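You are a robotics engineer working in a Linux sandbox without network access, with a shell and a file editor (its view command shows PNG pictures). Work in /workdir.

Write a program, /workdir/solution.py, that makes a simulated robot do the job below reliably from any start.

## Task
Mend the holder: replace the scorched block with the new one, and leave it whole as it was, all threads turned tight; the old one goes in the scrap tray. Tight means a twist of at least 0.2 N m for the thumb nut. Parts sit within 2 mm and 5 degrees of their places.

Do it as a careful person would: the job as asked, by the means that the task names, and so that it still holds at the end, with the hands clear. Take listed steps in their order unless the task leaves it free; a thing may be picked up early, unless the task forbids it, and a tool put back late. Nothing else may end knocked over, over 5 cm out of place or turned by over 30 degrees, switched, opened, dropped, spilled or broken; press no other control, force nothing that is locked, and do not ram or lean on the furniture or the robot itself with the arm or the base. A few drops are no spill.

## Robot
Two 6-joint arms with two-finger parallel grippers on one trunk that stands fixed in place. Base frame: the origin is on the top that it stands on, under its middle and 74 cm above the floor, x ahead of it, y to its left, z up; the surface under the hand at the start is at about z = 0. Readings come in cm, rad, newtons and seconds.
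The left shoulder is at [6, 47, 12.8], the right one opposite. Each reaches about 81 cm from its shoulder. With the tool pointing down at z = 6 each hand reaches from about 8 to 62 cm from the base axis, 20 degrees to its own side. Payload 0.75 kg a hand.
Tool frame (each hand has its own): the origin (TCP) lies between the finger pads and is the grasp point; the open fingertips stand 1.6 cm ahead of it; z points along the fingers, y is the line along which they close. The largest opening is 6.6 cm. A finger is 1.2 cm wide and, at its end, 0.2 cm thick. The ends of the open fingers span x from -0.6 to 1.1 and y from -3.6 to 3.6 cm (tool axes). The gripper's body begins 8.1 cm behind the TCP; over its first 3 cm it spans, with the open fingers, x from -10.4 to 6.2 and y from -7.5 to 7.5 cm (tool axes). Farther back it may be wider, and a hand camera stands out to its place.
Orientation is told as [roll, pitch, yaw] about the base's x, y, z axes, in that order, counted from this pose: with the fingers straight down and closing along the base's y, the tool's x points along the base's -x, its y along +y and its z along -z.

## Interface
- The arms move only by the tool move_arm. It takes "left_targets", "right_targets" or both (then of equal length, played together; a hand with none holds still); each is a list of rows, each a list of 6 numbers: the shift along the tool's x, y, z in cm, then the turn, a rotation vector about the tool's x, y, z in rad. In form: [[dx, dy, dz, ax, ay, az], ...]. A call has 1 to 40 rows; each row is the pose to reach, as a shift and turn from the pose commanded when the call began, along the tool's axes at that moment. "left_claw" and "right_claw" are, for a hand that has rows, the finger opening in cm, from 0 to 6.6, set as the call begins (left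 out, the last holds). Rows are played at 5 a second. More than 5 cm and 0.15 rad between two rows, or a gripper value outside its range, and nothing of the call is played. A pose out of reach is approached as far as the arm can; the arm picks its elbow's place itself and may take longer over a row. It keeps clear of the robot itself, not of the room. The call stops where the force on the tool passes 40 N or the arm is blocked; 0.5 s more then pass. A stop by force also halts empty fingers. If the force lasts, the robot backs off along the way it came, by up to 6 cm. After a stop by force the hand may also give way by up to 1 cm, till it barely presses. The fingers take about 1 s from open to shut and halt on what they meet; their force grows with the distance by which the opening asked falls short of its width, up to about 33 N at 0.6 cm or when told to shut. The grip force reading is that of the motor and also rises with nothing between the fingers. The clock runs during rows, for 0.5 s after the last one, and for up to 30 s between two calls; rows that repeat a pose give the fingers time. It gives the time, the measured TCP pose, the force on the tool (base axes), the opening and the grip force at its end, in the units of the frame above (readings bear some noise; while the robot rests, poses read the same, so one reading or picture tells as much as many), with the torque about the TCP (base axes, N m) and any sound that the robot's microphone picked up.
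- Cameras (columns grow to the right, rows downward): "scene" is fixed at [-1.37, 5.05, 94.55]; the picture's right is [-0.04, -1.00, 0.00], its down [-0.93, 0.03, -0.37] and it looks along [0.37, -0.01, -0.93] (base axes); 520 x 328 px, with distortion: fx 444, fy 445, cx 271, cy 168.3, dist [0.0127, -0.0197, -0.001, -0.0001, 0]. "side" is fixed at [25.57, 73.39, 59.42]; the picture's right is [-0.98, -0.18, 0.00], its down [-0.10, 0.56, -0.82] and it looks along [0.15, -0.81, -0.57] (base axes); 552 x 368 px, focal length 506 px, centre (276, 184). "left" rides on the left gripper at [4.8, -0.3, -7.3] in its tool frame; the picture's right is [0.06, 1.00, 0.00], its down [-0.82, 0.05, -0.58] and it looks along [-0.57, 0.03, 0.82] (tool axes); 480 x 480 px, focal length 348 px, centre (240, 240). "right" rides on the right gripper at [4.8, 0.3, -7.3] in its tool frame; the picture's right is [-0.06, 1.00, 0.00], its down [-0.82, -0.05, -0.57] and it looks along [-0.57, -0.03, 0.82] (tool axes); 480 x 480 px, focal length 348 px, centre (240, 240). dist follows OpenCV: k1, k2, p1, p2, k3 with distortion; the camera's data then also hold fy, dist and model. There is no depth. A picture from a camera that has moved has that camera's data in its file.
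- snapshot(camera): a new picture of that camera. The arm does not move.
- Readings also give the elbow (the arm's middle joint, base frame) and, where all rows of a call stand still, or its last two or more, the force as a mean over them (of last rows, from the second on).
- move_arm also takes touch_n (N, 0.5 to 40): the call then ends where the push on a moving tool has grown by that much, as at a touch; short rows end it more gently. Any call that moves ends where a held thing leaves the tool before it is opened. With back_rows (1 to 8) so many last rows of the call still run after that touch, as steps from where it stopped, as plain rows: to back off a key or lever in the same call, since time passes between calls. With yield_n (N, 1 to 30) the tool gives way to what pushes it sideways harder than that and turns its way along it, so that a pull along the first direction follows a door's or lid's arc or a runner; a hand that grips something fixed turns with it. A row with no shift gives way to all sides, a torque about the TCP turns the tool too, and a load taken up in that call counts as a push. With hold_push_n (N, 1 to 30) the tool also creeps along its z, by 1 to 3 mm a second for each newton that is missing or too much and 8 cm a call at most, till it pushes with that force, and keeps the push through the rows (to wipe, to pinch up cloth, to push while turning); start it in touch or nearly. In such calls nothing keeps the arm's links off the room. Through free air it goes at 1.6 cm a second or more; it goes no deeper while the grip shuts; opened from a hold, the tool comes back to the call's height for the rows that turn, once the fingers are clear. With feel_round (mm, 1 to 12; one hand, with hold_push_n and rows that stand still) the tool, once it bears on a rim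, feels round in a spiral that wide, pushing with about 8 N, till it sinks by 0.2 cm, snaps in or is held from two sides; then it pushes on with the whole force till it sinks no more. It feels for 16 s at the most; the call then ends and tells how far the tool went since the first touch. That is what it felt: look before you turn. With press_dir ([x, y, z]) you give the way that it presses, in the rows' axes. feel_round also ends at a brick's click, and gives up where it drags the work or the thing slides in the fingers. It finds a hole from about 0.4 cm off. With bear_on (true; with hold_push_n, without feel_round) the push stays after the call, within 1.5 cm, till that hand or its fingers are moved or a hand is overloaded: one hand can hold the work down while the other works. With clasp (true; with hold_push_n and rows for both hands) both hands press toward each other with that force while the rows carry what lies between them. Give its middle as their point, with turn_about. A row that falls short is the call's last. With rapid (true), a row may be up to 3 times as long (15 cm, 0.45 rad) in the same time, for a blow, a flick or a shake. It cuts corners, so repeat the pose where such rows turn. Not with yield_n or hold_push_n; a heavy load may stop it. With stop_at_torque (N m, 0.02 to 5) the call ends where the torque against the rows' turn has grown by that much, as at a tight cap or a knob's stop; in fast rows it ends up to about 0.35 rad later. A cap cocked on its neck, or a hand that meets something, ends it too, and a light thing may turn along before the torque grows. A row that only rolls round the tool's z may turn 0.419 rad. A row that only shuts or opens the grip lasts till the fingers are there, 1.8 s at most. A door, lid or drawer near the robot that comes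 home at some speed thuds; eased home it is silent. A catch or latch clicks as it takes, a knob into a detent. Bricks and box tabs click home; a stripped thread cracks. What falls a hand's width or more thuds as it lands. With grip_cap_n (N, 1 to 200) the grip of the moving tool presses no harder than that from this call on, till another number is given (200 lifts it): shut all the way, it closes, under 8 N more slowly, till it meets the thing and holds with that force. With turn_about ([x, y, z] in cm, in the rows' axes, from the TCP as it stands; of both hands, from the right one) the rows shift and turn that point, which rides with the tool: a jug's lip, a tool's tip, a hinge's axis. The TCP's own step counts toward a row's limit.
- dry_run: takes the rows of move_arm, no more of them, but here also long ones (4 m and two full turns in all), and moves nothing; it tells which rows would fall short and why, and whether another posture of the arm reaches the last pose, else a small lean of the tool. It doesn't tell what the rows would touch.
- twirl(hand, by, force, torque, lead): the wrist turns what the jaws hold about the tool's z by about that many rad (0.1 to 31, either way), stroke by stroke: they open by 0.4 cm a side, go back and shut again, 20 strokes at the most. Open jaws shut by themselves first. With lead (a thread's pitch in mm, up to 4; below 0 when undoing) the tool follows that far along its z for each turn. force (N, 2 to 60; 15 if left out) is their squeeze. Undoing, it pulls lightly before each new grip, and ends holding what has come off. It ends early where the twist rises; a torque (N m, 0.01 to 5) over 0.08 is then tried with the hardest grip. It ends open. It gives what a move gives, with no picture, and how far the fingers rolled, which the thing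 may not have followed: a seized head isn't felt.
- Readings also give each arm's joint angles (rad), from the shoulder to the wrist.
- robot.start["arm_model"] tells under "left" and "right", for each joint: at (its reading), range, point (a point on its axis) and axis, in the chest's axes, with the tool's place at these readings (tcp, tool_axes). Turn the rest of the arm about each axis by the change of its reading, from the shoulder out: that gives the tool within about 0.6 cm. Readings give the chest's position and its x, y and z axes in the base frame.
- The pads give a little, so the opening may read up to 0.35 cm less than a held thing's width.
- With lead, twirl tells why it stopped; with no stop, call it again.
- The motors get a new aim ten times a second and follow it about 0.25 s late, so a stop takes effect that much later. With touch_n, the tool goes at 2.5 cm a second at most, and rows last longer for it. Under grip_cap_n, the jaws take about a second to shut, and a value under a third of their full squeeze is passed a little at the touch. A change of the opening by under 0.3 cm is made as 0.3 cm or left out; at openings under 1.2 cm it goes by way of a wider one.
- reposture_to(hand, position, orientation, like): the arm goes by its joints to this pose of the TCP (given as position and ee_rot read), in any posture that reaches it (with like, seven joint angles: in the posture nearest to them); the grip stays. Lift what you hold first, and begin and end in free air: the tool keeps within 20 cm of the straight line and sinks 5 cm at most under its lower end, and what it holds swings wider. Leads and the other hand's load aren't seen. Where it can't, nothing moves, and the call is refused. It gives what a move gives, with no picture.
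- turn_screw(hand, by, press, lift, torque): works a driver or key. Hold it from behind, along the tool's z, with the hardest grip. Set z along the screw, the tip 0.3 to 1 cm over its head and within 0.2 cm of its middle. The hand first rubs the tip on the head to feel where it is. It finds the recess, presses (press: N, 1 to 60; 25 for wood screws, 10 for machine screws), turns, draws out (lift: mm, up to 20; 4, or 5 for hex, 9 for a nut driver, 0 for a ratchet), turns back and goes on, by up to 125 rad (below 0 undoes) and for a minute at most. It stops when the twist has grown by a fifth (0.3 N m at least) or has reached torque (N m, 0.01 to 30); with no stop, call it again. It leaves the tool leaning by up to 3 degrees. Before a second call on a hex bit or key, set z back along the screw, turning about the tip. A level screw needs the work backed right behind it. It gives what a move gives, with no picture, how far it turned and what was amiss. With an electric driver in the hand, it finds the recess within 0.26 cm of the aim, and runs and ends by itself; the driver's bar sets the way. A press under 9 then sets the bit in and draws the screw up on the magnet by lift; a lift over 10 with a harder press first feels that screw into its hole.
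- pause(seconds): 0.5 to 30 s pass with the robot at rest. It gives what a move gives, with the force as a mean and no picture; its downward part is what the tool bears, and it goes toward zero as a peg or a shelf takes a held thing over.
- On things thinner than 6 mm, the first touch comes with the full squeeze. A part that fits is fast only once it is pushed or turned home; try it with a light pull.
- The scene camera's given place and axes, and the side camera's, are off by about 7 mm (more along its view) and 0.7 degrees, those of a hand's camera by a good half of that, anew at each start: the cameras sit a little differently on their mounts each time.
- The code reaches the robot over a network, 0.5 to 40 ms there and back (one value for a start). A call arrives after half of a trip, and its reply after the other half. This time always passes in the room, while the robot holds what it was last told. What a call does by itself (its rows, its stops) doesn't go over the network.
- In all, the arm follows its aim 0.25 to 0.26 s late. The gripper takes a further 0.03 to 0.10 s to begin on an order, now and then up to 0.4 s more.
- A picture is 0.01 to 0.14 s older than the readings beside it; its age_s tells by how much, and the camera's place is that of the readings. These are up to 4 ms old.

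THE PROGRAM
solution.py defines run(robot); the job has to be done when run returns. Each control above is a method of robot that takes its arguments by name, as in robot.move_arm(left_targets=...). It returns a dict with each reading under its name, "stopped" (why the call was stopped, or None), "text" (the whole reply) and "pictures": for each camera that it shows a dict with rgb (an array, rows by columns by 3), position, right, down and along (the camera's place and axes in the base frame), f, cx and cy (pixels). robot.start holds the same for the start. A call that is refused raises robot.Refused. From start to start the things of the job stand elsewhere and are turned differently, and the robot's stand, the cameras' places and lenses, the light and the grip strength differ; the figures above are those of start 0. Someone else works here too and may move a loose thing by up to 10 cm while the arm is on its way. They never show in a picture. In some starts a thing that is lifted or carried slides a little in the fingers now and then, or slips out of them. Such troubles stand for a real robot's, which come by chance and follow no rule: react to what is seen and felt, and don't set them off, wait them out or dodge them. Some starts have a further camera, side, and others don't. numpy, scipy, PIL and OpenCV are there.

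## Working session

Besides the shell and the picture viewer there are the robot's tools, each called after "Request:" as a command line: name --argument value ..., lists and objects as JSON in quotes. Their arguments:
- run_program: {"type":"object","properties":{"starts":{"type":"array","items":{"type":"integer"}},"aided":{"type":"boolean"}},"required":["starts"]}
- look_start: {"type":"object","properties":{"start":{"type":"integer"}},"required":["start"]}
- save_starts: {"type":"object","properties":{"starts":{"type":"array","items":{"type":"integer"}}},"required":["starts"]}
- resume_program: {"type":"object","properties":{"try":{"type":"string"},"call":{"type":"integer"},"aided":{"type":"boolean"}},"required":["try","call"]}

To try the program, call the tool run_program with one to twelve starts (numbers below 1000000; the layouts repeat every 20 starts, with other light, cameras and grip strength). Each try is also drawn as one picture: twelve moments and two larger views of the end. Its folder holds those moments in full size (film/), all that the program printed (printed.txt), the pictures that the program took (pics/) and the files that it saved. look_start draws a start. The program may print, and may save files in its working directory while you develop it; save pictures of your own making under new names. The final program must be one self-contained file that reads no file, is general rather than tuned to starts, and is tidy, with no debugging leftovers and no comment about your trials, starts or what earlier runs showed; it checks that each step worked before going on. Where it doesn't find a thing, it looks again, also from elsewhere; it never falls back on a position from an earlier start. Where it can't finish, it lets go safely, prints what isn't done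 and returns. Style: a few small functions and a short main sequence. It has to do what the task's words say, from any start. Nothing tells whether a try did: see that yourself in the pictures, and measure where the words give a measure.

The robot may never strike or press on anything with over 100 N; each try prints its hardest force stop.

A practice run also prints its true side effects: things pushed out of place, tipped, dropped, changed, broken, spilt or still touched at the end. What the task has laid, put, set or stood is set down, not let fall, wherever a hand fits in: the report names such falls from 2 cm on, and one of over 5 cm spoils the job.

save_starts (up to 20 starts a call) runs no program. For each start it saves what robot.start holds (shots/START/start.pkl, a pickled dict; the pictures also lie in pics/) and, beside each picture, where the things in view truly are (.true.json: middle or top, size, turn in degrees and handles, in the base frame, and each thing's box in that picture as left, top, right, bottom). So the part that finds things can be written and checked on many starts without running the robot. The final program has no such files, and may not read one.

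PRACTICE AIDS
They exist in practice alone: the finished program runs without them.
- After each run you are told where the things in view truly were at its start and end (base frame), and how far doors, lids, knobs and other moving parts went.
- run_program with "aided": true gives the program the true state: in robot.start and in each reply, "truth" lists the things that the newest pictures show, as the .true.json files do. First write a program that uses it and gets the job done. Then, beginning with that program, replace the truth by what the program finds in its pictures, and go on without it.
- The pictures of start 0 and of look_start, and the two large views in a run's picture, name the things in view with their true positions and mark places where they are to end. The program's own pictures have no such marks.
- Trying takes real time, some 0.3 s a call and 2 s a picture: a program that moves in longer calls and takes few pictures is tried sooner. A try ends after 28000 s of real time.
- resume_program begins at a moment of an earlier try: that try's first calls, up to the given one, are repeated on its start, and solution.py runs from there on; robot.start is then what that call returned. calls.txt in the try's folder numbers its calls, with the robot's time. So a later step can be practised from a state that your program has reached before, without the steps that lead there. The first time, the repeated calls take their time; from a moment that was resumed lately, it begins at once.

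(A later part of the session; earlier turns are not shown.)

```bash
cd /workdir && cat src/50*.py
```

```text
# ---------------------------------------------------------------- the bench and what is on it

def hand_points(opening, thickness=1.0):
    """Points on the open fingers and on the underside of the gripper and its camera, in the tool frame."""
    fingers = [(x, side * (opening / 2 + y), 1.66 - up) for up in (0, 0.6, 1.2, 2, 3, 4.5, 6, 8) for side in (1, -1)
               for x in np.linspace(-0.16 - 0.37 * up, 0.83 + 0.2 * up, 3) for y in (0, (0.17 + 0.43 * up) * thickness)]
    body = [(x, y, -8.1) for x in np.linspace(-10.4, 6.2, 9) for y in np.linspace(-7.5, 7.5, 9)]
    return np.array(fingers + body + [(7.5, y, -7) for y in (-2, 0, 2)])


def levelled(T, z=None):
    return pose((*T[:2, 3], T[2, 3] if z is None else z), (0, 0, heading(T)))


def upright(T):
    return T[2, 2] > 0.98


def spins(count):
    return [spin(2 * np.pi * k / count) for k in range(count)]


def apart(A, B):
    return norm((A - B)[:2, 3])


def aligned(T, turns, like):
    """Of the equivalent turns of T, the one that heads most nearly like that pose."""
    return max((T @ turn for turn in turns), key=lambda U: U[:3, 0] @ like[:3, 0])


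class Part:
    """A loose thing, which looks the same at each of its turns about z.

    seat is its pose on the holder, depth how far it sinks into that, and rise how far above it a nut now is.
    """

    def __init__(self, name, shape, colour, turns, seat=(0, 0, 0), depth=0.0, grip_height=0.0, grip_turns=0):
        self.name, self.shape, self.colour, self.turns = name, shape, colour, spins(turns)
        self.seat, self.depth, self.seated = pose(seat), depth, False
        self.solids = shape.solids + PINS.solids * (shape is BLOCK)
        self.hull = Shape(self.solids).hull
        self.place, self.last, self.level, self.rise = None, pose(), 0.0, 0.0
        self.hints, self.rivals, self.refuted = [], [], []
        self.grips = [pose((0, 0, grip_height)) @ turn @ DOWN for turn in spins(grip_turns)]

    def lose(self):
        self.last, self.place = self.place, None

    def refute(self):
        self.refuted.append(self.place)
        self.hints = [hint for hint in self.hints if apart(hint, self.place) > 2]
        self.lose()

    def width(self, grip):
        """The part's size between the fingers of a tool at this pose in its frame."""
        return np.ptp(self.shape.hull[np.abs(self.shape.hull[:, 1]) < 2.61] @ grip[:3, 1])

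    def leaning_grips(self):
        """Grips from all round, for a part that is toppled or hard to get at."""
        ways = [pose(self.shape.middle) @ turn for turn in spins(12 if self.shape is NUT else 4)]
        for angle in np.pi / 2, -np.pi / 2:
            ways += {NUT: [pose((0, 0, 0.8), (angle, 0, 0))], NEST: [raised(spin(angle), 0.7)]}.get(self.shape, [])
        grips = [way @ pitch(angle) @ pose((-0.3, 0, -short))
                 for way in ways for angle in np.radians(np.arange(7.5, 360, 15)) for short in (1.0, 1.6)]
        return [g for g in grips if not self.shape.holds(carried(g, hand_points(self.width(g) + 0.4))).any()]

    def resting(self, T, level):
        """The pose like T at which the part rests at this level."""
        return levelled(T, level) if upright(T) else raised(T, level - carried(T, self.hull)[:, 2].min())

    def laid(self, spots, tilt):
        """Poses at which the part lies low on the table at these spots, tipped to either side by this angle."""
        poses = [self.resting(spot @ pitch(angle) @ turn, 0)
                 for spot in spots for angle in {tilt, -tilt} for turn in spins(12 if self.shape is NUT else 4)]
        return [T for T in poses if carried(T, self.shape.hull)[:, 2].max() < 6]

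    def lies(self):
        """The ways in which the part may lie or lean after a fall."""
        place = pose(carried(self.place, self.shape.middle)) @ spin(heading(self.place @ spin(np.pi / 2)) - np.pi / 2)
        tips = {BLOCK: [(0, k, 0) for k in (0, 1, 2, 8)] + [(k, 0, 0) for k in (1, 2, 3, 4)], TRAY: [(0, 0, 0)],
                NEST: [(0, k, 0) for k in range(-7, 9)], NUT: [(0, k, 0) for k in range(9)]}[self.shape]
        return [place @ pose(turn=np.multiply(tip, np.pi / 8)) @ pose(-self.shape.middle) for tip in tips]

    def spot(self, view, camera, T, angles, reach):
        """Roughly where the picture shows the part, if it lies like T but for one of these turns on the table."""
        angles = [0] if self.shape is NUT and abs(T[2, 2]) > 0.98 else np.radians(angles)
        about, top, eye = pose(carried(T, self.shape.middle)), self.shape.size * (0, 0, 0.8), camera[:3, 3]
        guesses = [inv(camera) @ about @ spin(angle) @ inv(about) @ T for angle in angles]
        slid, guess = (camera @ U for U in view.search(self.shape, guesses, reach)[0])
        ray = carried(slid, top) - eye
        return pose(eye + ray * (carried(guess, top)[2] - eye[2]) / ray[2] - carried(guess, top)) @ guess

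    def spots(self, view, camera, levels):
        """Where the picture shows the part for each lie and level.

        A block's outline is much alike on its four long sides. The scorched one is taken by its ends, whichever is up.
        """
        angles, middle = range(-15, 16, 3) if self.shape in (NEST, TRAY) else range(0, 360, 6), pose(self.shape.middle)
        ways = [middle @ pitch(k * np.pi / 2) @ inv(middle) for k in range(4 if self.colour == "white" else 1)]
        spots = [self.spot(view, camera, self.resting(T, level), angles, 80) for T in self.lies() for level in levels]
        return [T @ way for T in spots for way in ways]

    def pins_shown(self, view, T):
        """From -1 to 1, how well the new block's brass pins show where this pose in the camera puts them."""
        pins = view.area(PINS, T, 2) & ~(view.area(BLOCK, T) & (inv(T)[2, 3] < BLOCK.size[2]))
        found, expected = view.masks["brass"][pins].sum(), 0.06 * pins.sum()
        return (found - expected) / (found + expected + 20)

    def unsupported(self, T, heights):
        """How far the part at this pose sinks into what is under it, or floats above that."""
        points = carried(T, self.hull)
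        least, most = ((morph(heights, operation, 0.5)[cells(points)] - points[:, 2]).max()
                       for operation in (cv2.MORPH_ERODE, cv2.MORPH_DILATE))
        return max(least, -most, 0)

    def match(self, view, camera, guess, heights):
        """Fit the part near a guess. Gives a rank, the share of edges that match and the pose."""
        leaning, axes = np.abs(guess[2, :3]).max() < 0.98, np.kron(np.eye(2), guess[:3, :3])
        tilt = 10 if leaning else 0.5 if upright(guess) else 2
        seen, _, match = view.fit(self.shape, inv(camera) @ guess, axes.T @ doubt(0.5, 0.5, 0.3, tilt, tilt, 5) @ axes)
        body, place = view.area(self.shape, seen), camera @ seen
        share, spill = view.share(self.colour, body), view.share(self.colour, view.area(self.shape, seen, 10) & ~body)
        pins = self.pins_shown(view, seen) if self.colour == "white" else 0
        evidence = match + 0.5 * (share - spill) + 0.4 * pins
        oddness = 0.1 * leaning + 0.2 * min(self.unsupported(place, heights), 1.5) - 0.03 * place[2, 2]
        return evidence - oddness, match * (share > 0.25), place


class Bench:
    """Both arms, and where everything is believed to be."""

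    def __init__(self, robot):
        self.robot, self.arms = robot, [Arm(robot, "left"), Arm(robot, "right")]
        self.holder, self.plan, self.taboo, self.setbacks = None, None, [], 0
        self.nuts = [Part("thumb nut", NUT, "brass", 8, (0, y, 3.8), STUD_TOP - 3.8, 2.0, 8) for y in STUDS]
        self.nest = Part("nest", NEST, "blue", 1, (0, 0, 2.4), STUD_TOP - 2.4, 3.4, 2)
        self.old = Part("scorched block", BLOCK, "brown", 2, (0, 0, 1.4), 1.0, 3.0, 2)
        self.new = Part("new block", BLOCK, "white", 2, (0, 0, 1.4), 1.0, 3.0, 4)
        self.tray = Part("scrap tray", TRAY, "red", 2)
        self.parts = [*self.nuts, self.nest, self.old, self.new, self.tray]

    # -- what is where

    def holder_shape(self):
        """The holder with the parts that now show on it."""
        solids, marks = list(BASE.solids), list(BASE.marks)
        for part in self.parts:
            if part.seated and not (self.nest.seated and part.shape is BLOCK):
                solids += shifted(part.shape.solids, raised(part.seat, part.rise))
                marks += shifted(part.shape.marks, raised(part.seat, part.rise))
        return Shape(solids, marks, feet=False)

    def heights(self, without=None, post=POST_HEIGHT):
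        """A height map of everything, the camera's post included."""
        base = relief(BASE.solids, self.holder)
        base[relief([POCKET], self.holder) > 0] = POCKET[3]
        layers = [self.plan.heights, base, post * (norm(GRID) < 2.5), 8 * (norm(GRID) < 4.5)]
        for part in self.parts:
            if part is not without and part.place is not None:
                layers.append(relief(part.solids, part.place))
                if part is self.tray:
                    layers[-1][depth_in(layers[-1]) > 0.7] = TRAY_FLOOR
        return np.float32(np.max(layers, 0))

    def plans(self):
        """Maps of the table: the scene camera's and then, while more are asked for, the hand cameras'."""
        for arm in self.arms:
            self.rest(arm)
        picture = self.robot.snapshot(camera="scene")["pictures"]["scene"]
        self.plan = Plan(picture, camera_pose(picture), self.holder)
        yield self.plan
        for arm in self.arms:
            for x, y, yaw in (17, 40, 0), (16, 20, -0.4), (24, 6, 0), (32, 16, -1.5):
                arm.go(pose((x, y * arm.outward, 24), (0, 0, yaw * arm.outward)) @ DOWN)
                plan = Plan(arm.picture(), arm.tool() @ arm.mount(), self.holder)
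                self.plan.correct(plan)
                yield plan
            self.rest(arm)

    def find_holder(self):
        for plan in self.plans():
            holder = plan.find_holder()
            if holder is not None:
                return holder
        raise Trouble("the holder with its nest and nuts is not in sight")

    def survey(self, *wanted):
        """Update the loose things' places, and keep looking until the wanted ones are found."""
        loose = [part for part in self.parts if not part.seated]
        for plan in self.plans():
            found = {part: plan.candidates(part.colour, part.shape.size) for part in loose}
            for part in loose if plan is self.plan else ():
                if part.place is not None and all(apart(T, part.place) > 1.5 for T in found[part]):
                    part.lose()
            for part in loose:
                if part.place is None:
                    self.adopt(part, found[part])
            missing = [part for part in wanted if part.place is None]
            if not missing:
                return
        missing[0].refuted = []
        raise Trouble(f"the {missing[0].name} is not in sight")

    def twins(self, part):
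        """The places of the other parts that look like this one."""
        return [p.place for p in self.parts if p is not part and p.colour == part.colour and p.place is not None]

    def adopt(self, part, candidates):
        """Take the likeliest candidate in the work area that no other part claims, or else the place of a slip."""
        def refutals(T):
            return sum(apart(T, other) < 2 for other in part.refuted)

        def unlikeliness(T):
            reached = any(arm.reaches(levelled(T, 4) @ DOWN) for arm in self.arms)
            strayed = sum(0.04 * apart(T, hint) or 0.6 for hint in part.hints)
            return refutals(T) + 3 * (not reached) + strayed + 0.5 * self.plan.holder[cells(T[:3, 3])]

        free = [T for T in candidates + part.hints if apart(T, self.holder) < 45 and refutals(T) < 2
                and all(apart(T, other) > 2 + 0.4 * other[2, 3] for other in self.twins(part))]
        if free:
            part.place = aligned(min(free, key=unlikeliness), spins(2), part.last)
            part.level = float(self.heights(part)[cells(part.place[:3, 3])]) if part is not self.tray else 0.0
            part.place = levelled(part.place, part.level)

    def sight(self, arm, part, anew):
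        """Find a lying part near its believed place in the hand camera. Anew, it may lie any way, on anything;
        the lies that are nearly as likely as the best are kept as rivals, for the next pictures to decide."""
        (view, camera), heights = self.look(arm), self.heights(part)
        view.focus_on(part.colour, inv(camera) @ self.holder)
        if anew:
            near = heights[norm(GRID - part.place[:2, 3]) < 3.5]
            levels = {part.level} | {level for level in np.unique(near) if (near == level).sum() > 25}
            guesses = [(0, T) for T in part.spots(view, camera, levels)]
            seat = raised(self.holder @ part.seat, part.rise)
            if apart(seat, part.place) < 4:
                guesses.append((0.2, part.spot(view, camera, seat, [0], 8)))
        else:
            spotted = [(lead, T, part.spot(view, camera, T, range(-9, 10, 3), 45)) for lead, T in part.rivals]
            guesses = [(lead - 0.1 * apart(T, before), T) for lead, before, T in spotted]
        fits = [(lead + rank, *fit) for lead, T in guesses for rank, *fit in [part.match(view, camera, T, heights)]]
        best, match, place = max(fits, key=lambda fit: fit[0])
        if match < 0.5 or any(apart(place, other) < 1.5 for other in self.twins(part)):
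            return False
        part.rivals = [(rank - best, T) for rank, _, T in fits if rank > best - 0.3]
        part.place = place if part.shape is NUT and not upright(place) else aligned(place, part.turns, part.place)
        foot = carried(place, part.hull)[:, 2].min()
        part.level = min(np.unique(heights), key=lambda level: abs(level - foot))
        return True

    def sight_holder(self, arm):
        """The holder's pose as this arm's camera has it from here."""
        view, camera = self.look(arm)
        shape, guess = self.holder_shape(), inv(camera) @ self.holder
        seen, _, match = view.fit(shape, guess, doubt(0.1, 0.1, 0.1, 0.3, 0.3, 0.3))
        if match < 0.55:
            seen, _, match = view.find(shape, guess, doubt(0.3, 0.3, 0.3, 1, 1, 1), 20)
        if match < 0.45:
            raise Trouble("the holder does not look as it should")
        return camera @ seen

    def sits(self, arm, part):
        """Whether the hand camera shows the part on its seat."""
        seat = self.sight_holder(arm) @ part.seat
        view, camera = arm.look()
        top = Shape(part.shape.solids, part.shape.marks, feet=False)
        seen, _, match = view.fit(top, inv(camera) @ seat, doubt(0.03, 0.03, 0.1, 0.5, 0.5, 1), reaches=(4, 3, 2, 2))
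        return match > 0.5 and norm((camera @ seen - seat)[:3, 3]) < 0.25

    def look(self, arm):
        """A hand picture. A held part, which may have slid or tipped between the pads, is measured and masked."""
        view, camera = arm.look()
        if arm.part:
            shape, tool, held = arm.part.shape, inv(arm.mount()), inv(arm.grip)
            guesses = [tool @ nudged(held, np.r_[0, 0, slide, 0, tilt, 0])
                       for slide in (0, 0.4, 0.8) for tilt in (-0.2, 0, 0.2)]
            edges, fits = len(view.outline(shape, tool @ held)[0]), []
            for guess in [tool @ held] + [T for T, _ in view.search(shape, guesses, 40)[:4]]:
                seen, _, match = view.fit(shape, guess, doubt(0.25, 0.25, 0.25, 1.5, 1.5, 1.5))
                moved, shown = gap(seen, tool @ held), len(view.outline(shape, seen)[0]) / edges
                fits.append((match * shown - 0.15 * norm(moved[:3]) - 0.7 * norm(moved[3:]), seen))
            worth, seen = max(fits, key=lambda fit: fit[0])
            if worth < 0.3:
                raise Trouble(f"the {arm.part.name} does not show in the fingers")
            arm.grip = inv(arm.mount() @ seen)
            view.cover(view.silhouette(shape, seen))
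            say('held', round(worth, 2), inv(arm.grip)[:3, 3], np.degrees(inv(arm.grip)[:2, 2]).round(1))
        return view, camera

    # -- getting about

    def rest(self, arm):
        """Lift the hand out of the way, in front of its own shoulder."""
        target = pose(arm.pivots[1] * (1, 1, 0) + (19, 0, 24)) @ DOWN
        if norm((arm.tool() - target)[:3, 3]) > 4:
            if self.holder is None:
                arm.go(raised(arm.tool(), max(0, 20 - arm.tool()[2, 3])))
                arm.go(target)
            else:
                self.travel(arm, target)

    def headroom(self, arm, post=POST_HEIGHT):
        """A function that tells how far the hand, with what it holds, must rise to clear everything at some poses."""
        heights, points = morph(self.heights(arm.part, post), cv2.MORPH_DILATE, 1.25), hand_points(arm.get("width"))
        heights = np.maximum(heights, morph(self.plan.heights, cv2.MORPH_DILATE, 2.75))
        if arm.part:
            points = np.vstack([points, carried(inv(arm.grip), arm.part.shape.hull)])

        def climb(poses):
            swept = np.vstack([carried(T, points) for T in poses])
            return max(0.0, (heights[cells(swept)] + 1.2 - swept[:, 2]).max())
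        return climb

    def way_point(self, arm, target, wind):
        """Where the wrist can turn by so much on the way to a pose, clear of all things and of the post."""
        climb, low_climb, start = self.headroom(arm), self.headroom(arm, post=0), arm.tool()
        rolls = [spin(angle) for angle in np.linspace(0, wind, 16)]

        def cost(via):
            turning = [via @ roll for roll in rolls]
            height = via[2, 3] + climb(turning) + climb(line(start, via) + line(turning[-1], target))
            return height + 0.6 * apart(via, start)

        inward = (arm.pivots[1] + (19, 0, 0) - start[:3, 3]) * (1, 1, 0)
        vias = [pose(inward * share) @ start for share in np.linspace(0, 1, 9)]
        return min((raised(T, low_climb([T @ roll for roll in rolls])) for T in vias), key=cost)

    def hop(self, arm, end, **options):
        """Go straight to a pose, or up and over what lies between."""
        up = self.headroom(arm, post=0)(line(arm.tool(), end))
        for T in [raised(arm.tool(), up), raised(end, up), end] if up > 0.3 else [end]:
            self.expect_free(arm, arm.go(T, **options))

    def travel(self, arm, target, **options):
        """Go to a pose, with the other arm out of the way. A held part is kept low for as long as can be."""
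        for other in self.arms:
            if other is not arm and abs(target[1, 3]) < 40:
                self.rest(other)
        arm.bend_elbow()
        wind = np.clip(arm.wrist_at(target), -2.2, 2.2) - arm.wrist()
        wind *= abs(wind) > 1
        via = self.way_point(arm, target, wind)
        if apart(via, arm.tool()) > 0.3 or wind and (via - arm.tool())[2, 3] > 0.3:
            self.hop(arm, via, **options)
        if wind:
            self.expect_free(arm, arm.roll(wind))
        if arm.part:
            low, high = sorted([arm.tool(), target], key=lambda T: T[2, 3])
            climb, across = self.headroom(arm), gap(high, low) * (1, 1, 0, 1, 1, 1)
            level = [nudged(raised(low, 0.5), across * share) for share in np.linspace(0, 0.8, 17)]
            clear = list(itertools.takewhile(lambda T: climb([T]) < 0.3, level))[:-2]
            if clear and apart(clear[-1], low) > 5:
                self.hop(arm, clear[-1], **options)
        self.hop(arm, target, **options)

    def expect_free(self, arm, stopped):
        """Check after a move that nothing was in the way and that a held part is still held."""
        part = arm.part
        if part and (arm.get("width") < part.width(arm.grip) - 0.7 or "left the tool" in (stopped or "")):
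            part.last, part.place, arm.part = arm.tool() @ inv(arm.grip), None, None
            part.hints = [part.last]
            raise Trouble(f"the {part.name} slipped out of the fingers")
        if stopped:
            raise Trouble("the hand did not get where it was sent")

    def grip_judge(self, part):
        """A function that rates a grip on the part at a pose by the room for the hand; below 0 it will not do."""
        heights = self.heights(part)
        grown = [morph(heights, cv2.MORPH_DILATE, margin) + 0.1 for margin in (0, 0.25, 0.5, 0.75, 1, 1.5, 2)]

        def worth(arm, T, grip, most_lean=41):
            if (T @ grip)[2, 2] > -np.cos(np.radians(most_lean)):
                return -1
            full, thin = (carried(T @ grip, hand_points(part.width(grip) + 1, thickness)) for thickness in (1, 0.3))
            room = sum((layer[cells(full)] < full[:, 2]).all() for layer in grown)
            room = room or 0.2 * (grown[0][cells(thin)] < thin[:, 2]).all()
            return np.sqrt(room) if room and arm.reaches(T @ grip) else -1
        return worth

    def effort(self, arm, start, end):
        """The cost of a carry between two tool poses. After each setback, another arm and heading are favoured."""
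        winding = np.abs(np.diff([arm.wrist(), arm.wrist_at(start), arm.wrist_at(end)])).sum()
        change = np.cos(heading(start) - 2.4 * self.setbacks) + arm.outward * (-1) ** self.setbacks
        stretch = norm(end[:3, 3] - arm.pivots[1])
        return 0.05 * winding + 0.02 * stretch + 0.3 * start[2, 3] - 0.1 * self.setbacks * change

    def choose(self, part, goals, leaning):
        """The best arm, grip and goal; None if no arm reaches the part and a goal."""
        place = part.place if part.seated else part.resting(part.place, part.level)
        worth, grips, options = self.grip_judge(part), part.leaning_grips() if leaning else part.grips, []

        def dead_end(T):
            """Whether the part would lie on its side, with no room to take it from its top."""
            return abs(T[2, 2]) < 0.3 and all(worth(arm, T, grip) < 0 for arm in self.arms for grip in grips
                                              if -grip[2, 2] > T[2, 2] + 0.55)

        goals = [(goal, dead_end(goal)) for goal in goals] or [(place, False)]
        for arm, grip in itertools.product(self.arms, grips):
            first = worth(arm, place, grip)
            for goal, dead in goals if first > 0 else ():
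                last = worth(arm, goal, grip, 55 if part is self.nest else 41)
                if last > 0:
                    score = first + last - 4 * dead - self.effort(arm, place @ grip, goal @ grip)
                    options.append((score, arm, grip, goal))
        return max(options, key=lambda option: option[0])[1:] if options else None

    def room(self, part):
        """For each place on the table, how far the nearest other thing is."""
        room = depth_in((self.heights(part) == 0) & self.plan.seen)
        for place in self.taboo:
            room = np.minimum(room, norm(GRID - place[:2, 3]) - 2)
        return room

    def free_spot(self, arm, users):
        """A clear place near by for the held part, within reach of this arm and of the users."""
        part, here = arm.part, arm.part.resting(arm.tool() @ inv(arm.grip), 0)
        spots = GRID[::4, ::4].reshape(-1, 2)
        clear = self.room(part)[cells(spots[:, None] + carried(here, part.shape.hull)[:, :2] - here[:2, 3])].min(1)
        cost = norm(spots - here[:2, 3]) - 6 * np.minimum(clear, 4.5) + 2 * np.maximum(0, 18 - norm(spots))
        for user in {arm, *users}:
            cost += 3 * np.maximum(0, norm(spots - user.pivots[1, :2]) - 53)
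        for turn, k in itertools.product(spins(2), np.argsort(np.where(clear > 1.5, cost, np.inf))[:60]):
            T = pose((*spots[k], 0)) @ turn @ pose((*-here[:2, 3], 0)) @ here
            if arm.reaches(T @ arm.grip) and all(any(u.reaches(T @ g) for g in part.grips) for u in users):
                return T
        raise Trouble(f"there is no free place for the {part.name}")

    def turning_spots(self, part):
        """Roomy places, with y toward a shoulder, so that the hand can lean to either side there."""
        off_centre = 0.5 * np.maximum(0, np.abs(GRID[..., 1]) - 28) + np.maximum(0, 18 - GRID[..., 0])
        room, spots = np.minimum(self.room(part), 16) - off_centre, []
        for arm, distance in itertools.product(self.arms, (30, 37, 44)):
            away = GRID - arm.pivots[1, :2]
            best = np.unravel_index(np.argmax(room - np.abs(norm(away) - distance)), room.shape)
            spots.append(pose((*GRID[best], 0), (0, 0, np.arctan2(*away[best][::-1]) + np.pi / 2)))
        return spots
```

```bash
cd /workdir && cat src/60*.py
```

```text
# ---------------------------------------------------------------- handling a part

def straddle(bench, part, *choices, leaning=False):
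    """Put open fingers round a part, with an arm that also reaches a goal in the first list of choices that allows it.

    Gives the arm and the goal, or None if no arm does.
    """
    arm = None
    for _ in range(5):
        chosen = next(filter(None, (bench.choose(part, goals, leaning) for goals in choices or [()])), None)
        if chosen is None:
            return None
        if chosen[0] is arm and norm(gap(part.place @ chosen[1], arm.tool())[3:]) < 0.8:
            close_in(bench, arm, part, chosen[1])
            return arm, chosen[2]
        arm = chosen[0]
        bench.travel(arm, backed(part.place @ chosen[1], 5), claw=6.6)
        refine(bench, arm, part)
    raise Trouble(f"the pictures disagree on how the {part.name} lies")


def close_in(bench, arm, part, grip):
    """Bring the open fingers to a grip, with a last look on the way."""
    bench.expect_free(arm, arm.go(backed(part.place @ grip, 2.5), claw=min(part.width(grip) + 1.2, 6.6)))
    refine(bench, arm, part)
    target = part.place @ grip
    if norm(gap(target, arm.tool())[3:]) > 0.5:
        raise Trouble(f"the {part.name} has turned")
    bench.expect_free(arm, arm.settle(backed(target, 2), (0.15, 0.15, 0.3)))
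    if arm.settle(target, (0.06 if part.shape is NUT else 0.12, 0.12, 0.1)):
        arm.glide(arm.tool(), free=False)
        bench.expect_free(arm, norm(gap(target, arm.tool())[:3]) > 0.35)


def scout(bench, part):
    """Look at a lying part from well above, with the hand that is best placed for it."""
    options = []
    for arm in bench.arms:
        climb = bench.headroom(arm)
        for yaw, ahead, lean in itertools.product(np.arange(-3, 4) * 0.6, (-1.5, 1.5), (0, 0.55, -0.55, 0.55j, -0.55j)):
            T = pose((*part.place[:2, 3], 1), (lean.real, lean.imag, 0)) @ spin(yaw) @ pose((ahead, 0, 8)) @ DOWN
            T, turned = raised(T, climb([raised(T, -3)])), abs(yaw - 1.2 * np.sin(2 * bench.setbacks))
            if arm.reaches(T, 0):
                cost = T[2, 3] + turned + ahead + 16 * abs(lean) + 0.2 * apart(T, pose(arm.pivots[1]))
                options.append((cost, arm, T))
    if not options:
        part.refute()
        raise Trouble(f"the {part.name} is out of reach")
    _, arm, T = min(options, key=lambda option: option[0])
    bench.travel(arm, T, claw=6.6)
    refine(bench, arm, part, anew=True)


def refine(bench, arm, part, anew=False):
    """Correct a part's place from the hand camera."""
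    if part.seated:
        part.place = raised(bench.sight_holder(arm) @ part.seat, part.rise)
    elif not (bench.sight(arm, part, anew) or not anew and bench.sight(arm, part, True)):
        part.refute()
        raise Trouble(f"the {part.name} is not where it was")


def grasp(arm, part):
    """Shut the fingers and check that the part is between them; gives the grip."""
    arm.jaws(0)
    grip = inv(part.place) @ arm.tool()
    if abs(arm.get("width") - part.width(grip)) > 0.4:
        if not part.seated:
            part.refute()
        raise Trouble(f"the fingers missed the {part.name}")
    return grip


def lift(bench, arm, part, grip, height=None):
    """Draw a grasped part straight up, by default until it is free."""
    height = height or 1.2 + part.depth * part.seated
    arm.part, arm.grip, start = part, grip, arm.tool()
    part.seated, part.place, part.hints, part.refuted = False, None, [], []
    for dz in np.linspace(0, height, int(height / 1.2) + 2)[1:]:
        bench.expect_free(arm, arm.glide(raised(start, dz), pace=0.5, free=False, touch_n=25))
    if (arm.tool() - start)[2, 3] < 0.3 * height and arm.get("wrist_force")[2] < -8:
        part.seated = apart(start @ inv(grip), bench.holder @ part.seat) < 0.6
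        release(arm, start @ inv(grip))
        raise Trouble(f"the {part.name} is stuck")
    bench.look(arm)


def stand_up(bench, part):
    """Put a toppled part back on its foot. The hand leans one way to take it and the other way to set it down,
    which gives most of a quarter turn; where there is no room for that, the part is first laid elsewhere.
    A nest that is upside down is tipped until it falls on its side."""
    for _ in range(4):
        if upright(part.place):
            return
        spots = bench.turning_spots(part)
        tilts = [0, 15, 30, 90, 105] + [128] * (part is bench.nest) + [180]
        choices = [part.laid(spots, tilt) for tilt in np.radians(tilts)]
        chosen = straddle(bench, part, *filter(None, choices), leaning=True)
        if chosen is None:
            part.refute()
            raise Trouble(f"there is no room to take the toppled {part.name}")
        lift(bench, chosen[0], part, grasp(chosen[0], part))
        set_down(bench, *chosen)
        scout(bench, part)
    raise Trouble(f"the {part.name} does not stay upright")


def pick(bench, part, goals=()):
    """Pick a part up with an arm that reaches one of the goals; if need be, it is first moved to a better place."""
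    for _ in range(3):
        if not part.seated:
            scout(bench, part)
            stand_up(bench, part)
        chosen = straddle(bench, part, goals)
        if chosen:
            lift(bench, chosen[0], part, grasp(chosen[0], part))
            return chosen
        arm, _ = straddle(bench, part) or straddle(bench, part, leaning=True) or (None, None)
        if arm is None:
            break
        lift(bench, arm, part, grasp(arm, part))
        users = [user for user in bench.arms if any(user.reaches(goal @ grip) for goal in goals for grip in part.grips)]
        park(bench, arm, users[:1])
    raise Trouble(f"the {part.name} is out of reach")


def release(arm, place):
    """Stop pressing, let go of the held part, which stays at this place, and draw back."""
    part, arm.part = arm.part, None
    part.place = place
    arm.glide(arm.tool(), free=False)
    arm.jaws(part.width(arm.grip) + 1.2)
    arm.glide(backed(arm.tool(), 3))


def set_down(bench, arm, place, level=0.0):
    """Lower the held part until it stands, and let go."""
    part = arm.part
    bench.travel(arm, raised(place, 1.5) @ arm.grip)
    bench.look(arm)
    if not arm.settle(raised(place, 0.6) @ arm.grip, (0.2, 0.2, 0.3)):
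        arm.glide(raised(place, -1.2) @ arm.grip, pace=0.25, free=False, touch_n=4)
    bench.expect_free(arm, None)
    if (arm.tool() @ inv(arm.grip) - place)[2, 3] > (1.4 if part is bench.old else 0.8):
        bench.taboo.append(place)
        raise Trouble(f"something lies where the {part.name} was to go")
    part.level = level
    release(arm, part.resting(arm.tool() @ inv(arm.grip), level))


def park(bench, arm, users=()):
    set_down(bench, arm, bench.free_spot(arm, users))


def aside(count):
    """Offsets of the aim that spiral outward from try to try."""
    return pose(0.1 * count ** 0.5 * np.array([np.cos(2.4 * count), np.sin(2.4 * count), 0]))


def press(bench, arm, target):
    """Lower the held part toward a tool pose, stirring it under a push where it sticks; gives the height left."""
    left = (arm.tool() - target)[2, 3]
    for _ in range(7):
        before = left
        arm.glide(raised(target, max(left - 0.8, -0.3)), pace=0.3, free=False)
        if (arm.tool() - target)[2, 3] > max(before - 0.45, 0.15):
            arm.bear(target, 9)
            arm.stir()
        bench.expect_free(arm, None)
        left = (arm.tool() - target)[2, 3]
        say('press', round(left, 2), mmdeg(gap(target, arm.tool())), arm.get('wrist_force'))
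        if left < 0.15 or before - left < 0.15:
            break
    return left


def insert(bench, arm, turn):
    """Lower the held part into its seat, turned so, and let go."""
    part = arm.part
    bench.travel(arm, raised(bench.holder @ part.seat @ turn, part.depth + 1.3) @ arm.grip)
    for count in range(6):
        seat = bench.sight_holder(arm) @ part.seat @ turn
        target = aside(count) @ seat @ arm.grip
        bench.expect_free(arm, arm.settle(raised(target, part.depth + 0.4), (0.06, 0.06, 0.2)))
        if press(bench, arm, target) < 0.45:
            part.seated = True
            return release(arm, seat)
        arm.glide(raised(target, part.depth + 0.8), pace=0.5, free=False)
    raise Trouble(f"the {part.name} does not go onto its seat")


# ---------------------------------------------------------------- turning a nut

STROKE, TIGHT, WRIST_FRICTION = 5.2, 0.2, 0.05
LEAD = PITCH * STROKE / 2 / np.pi


def stroke(arm, nut, angle, **options):
    """Turn a nut with a new grip; positive angles screw on. Tells whether the nut resisted."""
    arm.jaws(3.6)
    arm.roll(-angle / 2 - arm.wrist())
    target = nut.place @ nut.grips[0]
    arm.settle(target @ spin(heading(inv(target) @ arm.tool())), (0.08, 0.12, 0.12), tries=4)
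    grasp(arm, nut)
    stopped = arm.roll(angle, PITCH * angle / 2 / np.pi, **options)
    if stopped and "torque" not in stopped:
        raise Trouble("the fingers lost a thumb nut while turning it")
    step = np.clip(nut.rise - PITCH * angle / 2 / np.pi, 0, nut.depth) - nut.rise
    nut.place, nut.rise = raised(nut.place, step), nut.rise + step
    say('turn', angle, round(nut.rise, 2), arm.get('wrist_torque')[2], arm.get('grip_force'), truth_near(arm, nut))
    return bool(stopped) or arm.get("wrist_torque")[2] > 0.15


def held_fast(arm):
    """Pull lightly at the grasped nut; a nut that is on its thread does not follow."""
    start = arm.tool()
    arm.glide(raised(start, 0.7), pace=0.35, free=False)
    fast = (arm.tool() - start)[2, 3] + 0.03 * arm.get("wrist_force")[2] < 0.15
    say('pull', round((arm.tool() - start)[2, 3], 2), arm.get('wrist_force'))
    if fast:
        arm.glide(start, free=False)
    return fast


def start_thread(bench, nut):
    """Bring a lying nut onto its stud and turn it until the thread holds it."""
    arm, _ = pick(bench, nut, [bench.holder @ nut.seat @ turn for turn in nut.turns])
    above = raised(bench.holder @ nut.seat, nut.depth + 2)
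    bench.travel(arm, above @ spin(heading(arm.tool() @ inv(arm.grip))) @ arm.grip)
    for count in range(5):
        bench.expect_free(arm, arm.roll(-STROKE / 2 - arm.wrist()))
        seat, held = bench.sight_holder(arm) @ nut.seat, inv(arm.grip)
        say('grip', held[:3, 3], np.degrees(held[:2, 2]))
        if norm(held[:2, 2]) > 0.12 or norm(held[:3, 3] - (0, 0, 2.1)) > 0.55:
            raise Trouble("a thumb nut sits askew in the fingers")
        target = aside(count) @ seat @ spin(heading(inv(seat) @ arm.tool() @ DOWN)) @ DOWN @ pose(-held[:3, 3])
        bench.expect_free(arm, arm.settle(raised(target, nut.depth + 0.35), (0.05, 0.05, 0.2)))
        arm.glide(raised(target, nut.depth - 0.25), pace=0.25, free=False)
        arm.bear(target, 9)
        say('down', mmdeg(gap(target, arm.tool())), arm.get('wrist_force'), truth_near(arm, nut))
        bench.expect_free(arm, arm.roll(STROKE, LEAD))
        if held_fast(arm):
            arm.part, nut.seated, nut.rise = None, True, nut.depth - LEAD
            nut.place = raised(seat, nut.rise)
            return arm
        arm.glide(raised(arm.tool(), 0.4), free=False)
    raise Trouble("a thumb nut does not catch its thread")


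# ---------------------------------------------------------------- steps of the job

def locate(bench):
    bench.holder = bench.find_holder()
    for part in (*bench.nuts, bench.nest, bench.old):
        part.place, part.seated = bench.holder @ part.seat, True


def calibrate(bench, arm):
    """Fit the fingers, then the holder from several sides, leaning the tool where it is far."""
    bench.survey()
    arm.forget()
    fingers, good, axis = 0, 0, np.cross(bench.holder[:3, 3] - arm.pivots[1], (0, 0, 1))
    views = [(-2, 2, 11, 0, 0), (0, 9, 9, -1.5, 0), (3, 3, 9, -2.8, 0), (-1, 0, 6.5, 0, 0), (0, 3, 10, 0, 0.45)]
    for x, y, z, yaw, tilt in views:
        view = pose((x, y * arm.outward, z), (0, 0, yaw * arm.outward)) @ pitch(tilt) @ DOWN
        leaned = [nudged(raised(bench.holder, 3), np.r_[0, 0, 0, axis / norm(axis) * lean]) @ view
                  for lean in np.arange(0, 0.7, 0.1)]
        target = next((T for T in leaned if arm.reaches(T, 3)), None)
        if target is not None:
            bench.travel(arm, target, claw=6.6)
            fingers += fingers < 2 and arm.learn_mount()
            good += arm.learn_from(bench.holder_shape(), bench.holder)
    if good < 3 or not fingers:
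        raise Trouble(f"the {arm.side} hand camera does not find the holder")


def reach_nut(bench, nut):
    chosen = straddle(bench, nut)
    if chosen is None:
        raise Trouble("a thumb nut is out of reach")
    return chosen[0]


def unscrew(bench, nut):
    bench.survey(nut)
    if nut.seated:
        arm = reach_nut(bench, nut)
        for _ in range(12):
            stroke(arm, nut, -STROKE)
            if nut.rise > nut.depth - 2.5 * LEAD and not held_fast(arm):
                lift(bench, arm, nut, nut.grips[0], 0.7)
                return park(bench, arm)
        raise Trouble("a thumb nut does not come off")
    clear_away(bench, nut)


def clear_away(bench, part):
    """Move a part that is on the holder to the table."""
    bench.survey(part)
    if part.seated or part.level > 1:
        park(bench, pick(bench, part)[0])


def in_tray(bench):
    return (np.abs((inv(bench.tray.place) @ bench.old.place)[:2, 3]) < TRAY.size[:2] / 2 - 1).all()


def scrap(bench):
    """Put the scorched block into the tray."""
    block, tray = bench.old, bench.tray
    bench.survey(block, tray)
    if not in_tray(bench):
        arm, goal = pick(bench, block, [raised(tray.place @ turn, TRAY_FLOOR) for turn in spins(4)])
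        bench.travel(arm, raised(goal, 5) @ arm.grip)
        inside = inv(tray.place) @ goal
        refine(bench, arm, tray, anew=True)
        set_down(bench, arm, levelled(tray.place @ inside, TRAY_FLOOR), TRAY_FLOOR)
        bench.survey(block, tray)
    if not in_tray(bench):
        raise Trouble("the scorched block is not in the tray")


def install(bench, part):
    """Put the new block or the nest onto its seat."""
    bench.survey(part)
    arm, goal = pick(bench, part, [bench.holder @ part.seat @ turn for turn in part.turns])
    insert(bench, arm, inv(bench.holder @ part.seat) @ goal)
    if not bench.sits(arm, part):
        raise Trouble(f"the {part.name} does not sit in its place")


def tighten(arm, nut):
    """Short strokes at the hardest grip; long ones would let the fingers walk off the stopped nut."""
    twists = []
    while len(twists) < 2 or len(twists) < 5 and max(twists) < 1.7 * TIGHT:
        if not stroke(arm, nut, 0.45) and twists and max(twists) < TIGHT:
            break
        twists.append(arm.get("wrist_torque")[2])
    return max(twists) > TIGHT + WRIST_FRICTION


def screw_on(bench, nut):
    bench.survey(nut)
    arm = reach_nut(bench, nut) if nut.seated else start_thread(bench, nut)
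    tight = any(stroke(arm, nut, STROKE, stop_at_torque=0.12) and tighten(arm, nut) for _ in range(12))
    arm.jaws(3.6)
    arm.glide(raised(arm.tool(), 3))
    if not (tight and bench.sits(arm, nut)):
        raise Trouble("a thumb nut is not down tight")


def inspect(bench):
    bench.find_holder()
    scrap(bench)


def let_go(bench):
    """Set down what the hands hold, open them and take them out of the way."""
    for arm in bench.arms:
        for _ in range(3):
            try:
                if arm.part:
                    park(bench, arm)
            except Trouble as trouble:
                print("While setting down:", trouble)
        if arm.part:
            arm.glide(raised(arm.tool(), -arm.tool()[2, 3]), pace=0.5, free=False, touch_n=4)
            release(arm, arm.tool() @ inv(arm.grip))
        elif arm.tool()[2, 3] < 10:
            arm.glide(arm.tool(), free=False)
            arm.jaws(max(arm.get("width") + 1, 3.6))
            arm.glide(raised(arm.tool(), 3))


def withdraw(bench):
    let_go(bench)
    for arm in bench.arms:
        bench.rest(arm)


def attempt(bench, step, *things):
    """Do a step, starting it afresh after trouble; tells whether it worked."""
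    for count in range(10):
        bench.setbacks = count
        try:
            if count:
                let_go(bench)
            step(bench, *things)
            return True
        except Exception as trouble:
            print("Trouble:", trouble)
    return False


def run(robot):
    bench = Bench(robot)
    steps = [("find the holder", locate),
             ("calibrate the arms", calibrate, *bench.arms),
             ("take off the thumb nuts", unscrew, *bench.nuts),
             ("take off the nest", clear_away, bench.nest),
             ("scrap the scorched block", scrap),
             ("fit the new block", install, bench.new),
             ("fit the nest", install, bench.nest),
             ("screw the thumb nuts on tight", screw_on, *bench.nuts),
             ("check the result", inspect)]
    while steps:
        _, step, *things = steps[0]
        if not all([attempt(bench, step, thing) for thing in things] or [attempt(bench, step)]):
            break
        steps.pop(0)
    attempt(bench, withdraw)
    print("Not done: " + "; ".join(step[0] for step in steps) if steps else "The holder is mended.")
```

```bash
cd /workdir && cat dev/t.sh dev/calls.py dev/resume.py; ls runs/044_start116 runs/044_start116/pics | tail -70; sed -n 225,340p runs/044_start116/calls.txt | cut -c1-150
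```

```text
#!/bin/sh
awk -v a=$2 -v b=$3 '{n=substr($1,2)+0} n>=a&&n<=b' /workdir/runs/$1/trace.txt | cut -c1-130
import sys; sys.path.insert(0,'/workdir/dev')
from sheet import *
np.set_printoptions(precision=2,suppress=True,linewidth=200)
log=load(sys.argv[1])
for i in range(int(sys.argv[2]),min(len(log),int(sys.argv[3])+1)):
    n,k,o=log[i]
    if n=='snapshot': print(i,'snap',k['camera']); continue
    s=k.get('hand') or ('left' if 'left_targets' in k else 'right'); r=k.get(s+'_targets',[[0]*6])
    opt={a.replace(s+'_',''):b for a,b in k.items() if 'targets' not in a and a!='hand'}
    print(i,s[0],len(r),np.array(r[-1]),opt or '','P',o[s+'_position'],'j6',o[s+'_joint angles'][6],'F',o[s+'_wrist_force'],'Tz',o[s+'_wrist_torque'][2],'w',o[s+'_width'],(o['stopped'] or '')[11:60])
# usage: resume.py RUN:START seated-parts steps [hint call]  -> solution.py that carries on in the middle of a job
import sys,pickle,base64,glob,subprocess; sys.path.insert(0,'/workdir/dev'); sys.path.insert(0,'/workdir')
from sheet import *
src=''.join(open(f).read() for f in sorted(glob.glob('/workdir/src/[1-6]*.py')))
G={'say':lambda *a:None}; exec(src,G)
log=load(sys.argv[1]); s0=log[0][2]
first=next(o for n,k,o in log[1:] if n=='snapshot')['pictures']['scene']
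holder=G['Plan'](first,G['camera_pose'](first)).find_holder()
def strip(o):
    o=dict(o); o.pop('truth',None); o['pictures']={k:{a:(b.tolist() if hasattr(b,'tolist') else b) for a,b in p.items() if a not in('rgb','png')} for k,p in o['pictures'].items()}; return o
blob=base64.b64encode(pickle.dumps((strip(s0),holder.tolist()))).decode()
stub=f'''
import base64
def _run(robot):
    s0,holder=pickle.loads(base64.b64decode({blob!r})); now=robot.start; robot.start=dict(s0,truth=[])
    bench=Bench(robot); bench.holder=np.array(holder)
    for arm in bench.arms: arm.reply=now; arm.command=arm.reading()
    for part in [{sys.argv[2]}]: part.place,part.seated=bench.holder@part.seat,True
    for arm in bench.arms: arm.jaws(6.6); arm.go(raised(arm.tool(),max(0,20-arm.tool()[2,3])))
    bench.plan=Plan(*[(p,camera_pose(p)) for p in [robot.snapshot(camera='scene')['pictures']['scene']]][0],bench.holder)
    for arm in bench.arms: attempt(bench,calibrate,arm)
    for step,*things in [{sys.argv[3]}]: print(step.__name__,attempt(bench,step,*things))
    attempt(bench,withdraw)
'''
open('/workdir/solution.py','w').write(src+open('/workdir/dev/foot.py').read()+stub)
239_scene.json
239_scene.png
240_scene.json
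240_scene.png
243_right.json
243_right.png
245_right.json
245_right.png
254_right.json
254_right.png
260_scene.json
260_scene.png
261_scene.json
261_scene.png
264_left.json
264_left.png
267_left.json
267_left.png
271_left.json
271_left.png
277_scene.json
277_scene.png
280_left.json
280_left.png
284_left.json
284_left.png
290_scene.json
290_scene.png
292_left.json
292_left.png
295_left.json
295_left.png
302_scene.json
302_scene.png
304_left.json
304_left.png
307_left.json
307_left.png
314_scene.json
314_scene.png
317_left.json
317_left.png
323_scene.json
323_scene.png
325_left.json
325_left.png
328_left.json
328_left.png
331_left.json
331_left.png
337_scene.json
337_scene.png
339_left.json
339_left.png
344_scene.json
344_scene.png
347_left.json
347_left.png
353_scene.json
353_scene.png
355_left.json
355_left.png
358_left.json
358_left.png
364_scene.json
364_scene.png
366_left.json
366_left.png
369_left.json
369_left.png
225 380.4 s move_arm
226 381.8 s move_arm
227 384.1 s move_arm
228 384.1 s snapshot
229 384.2 s snapshot
230 386.7 s move_arm
231 389.6 s move_arm
232 389.6 s snapshot
233 398.9 s move_arm
234 401.2 s move_arm
235 401.2 s snapshot
236 404.0 s move_arm
237 404.8 s move_arm
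238 404.8 s snapshot
239 406.1 s move_arm
240 406.8 s move_arm
241 408.1 s move_arm
242 409.3 s move_arm
243 412.1 s move_arm
244 412.1 s snapshot
245 414.9 s move_arm
246 418.1 s move_arm
247 418.1 s snapshot
248 431.8 s move_arm
249 434.1 s move_arm
250 434.1 s snapshot
251 436.3 s move_arm
252 437.1 s move_arm
253 438.4 s move_arm
254 440.2 s move_arm
255 442.9 s move_arm
256 442.9 s snapshot
257 447.2 s move_arm
258 447.2 s snapshot
259 459.4 s move_arm
260 461.7 s move_arm
261 461.7 s snapshot
262 463.7 s move_arm
263 464.5 s move_arm
264 465.8 s move_arm
265 467.7 s move_arm
266 470.4 s move_arm
267 470.4 s snapshot
268 474.5 s move_arm
269 474.5 s snapshot
270 486.0 s move_arm
271 488.4 s move_arm
272 488.4 s snapshot
273 490.5 s move_arm
274 491.2 s move_arm
275 492.5 s move_arm
276 494.4 s move_arm
277 497.1 s move_arm
278 497.2 s snapshot
279 500.2 s move_arm
280 503.4 s move_arm
281 503.4 s snapshot
282 514.6 s move_arm
283 515.3 s move_arm
284 516.6 s move_arm
285 518.4 s move_arm
286 521.3 s move_arm
287 521.3 s snapshot
288 525.4 s move_arm
289 525.4 s snapshot
290 533.7 s move_arm
291 536.1 s move_arm
292 536.1 s snapshot
293 538.9 s move_arm
294 539.6 s move_arm
295 539.6 s snapshot
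296 540.9 s move_arm
297 541.6 s move_arm
298 542.9 s move_arm
299 544.1 s move_arm
300 546.9 s move_arm
301 546.9 s snapshot
302 551.1 s move_arm
303 551.1 s snapshot
304 558.1 s move_arm
305 558.8 s move_arm
306 560.1 s move_arm
307 562.9 s move_arm
308 562.9 s snapshot
309 565.7 s move_arm
310 568.9 s move_arm
311 568.9 s snapshot
312 576.0 s move_arm
313 576.8 s move_arm
314 578.1 s move_arm
315 579.9 s move_arm
316 582.8 s move_arm
317 582.8 s snapshot
318 586.8 s move_arm
319 586.8 s snapshot
320 595.0 s move_arm
321 597.4 s move_arm
322 597.4 s snapshot
323 599.1 s move_arm
324 599.8 s move_arm
325 601.4 s move_arm
326 603.1 s move_arm
327 605.9 s move_arm
328 605.9 s snapshot
329 609.9 s move_arm
330 609.9 s snapshot
331 620.8 s move_arm
332 623.1 s move_arm
333 623.1 s snapshot
334 624.9 s move_arm
335 625.6 s move_arm
336 626.9 s move_arm
337 628.1 s move_arm
338 630.9 s move_arm
```

```bash
cd /workdir && python3 - <<'E'
import cv2,numpy as np,glob
d='runs/044_start116/pics/'
fs=sorted(glob.glob(d+'*.png'))
print([f.split('/')[-1][:-4] for f in fs[-60:]])
names=['261_scene','264_left','267_left','271_left','280_left','284_left','292_left','295_left']
ims=[]
for n in names:
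    im=cv2.imread(d+n+'.png')
    if 'scene' in n: im=cv2.resize(im[60:220,160:320],(480,480),interpolation=cv2.INTER_CUBIC)
    cv2.putText(im,n,(5,20),0,0.7,(0,255,255),2); ims.append(cv2.resize(im,(400,400)))
cv2.imwrite('view/a.png',np.vstack([np.hstack(ims[:4]),np.hstack(ims[4:])]))
E
```

```text
['021_left', '025_left', '028_left', '031_scene', '035_right', '036_right', '040_right', '041_right', '045_right', '049_right', '052_right', '056_scene', '058_right', '060_right', '124_right', '128_right', '138_scene', '140_left', '142_left', '202_left', '206_left', '216_scene', '219_left', '221_left', '231_left', '239_scene', '240_scene', '243_right', '245_right', '254_right', '260_scene', '261_scene', '264_left', '267_left', '271_left', '277_scene', '280_left', '284_left', '290_scene', '292_left', '295_left', '302_scene', '304_left', '307_left', '314_scene', '317_left', '323_scene', '325_left', '328_left', '331_left', '337_scene', '339_left', '344_scene', '347_left', '353_scene', '355_left', '358_left', '364_scene', '366_left', '369_left']
```

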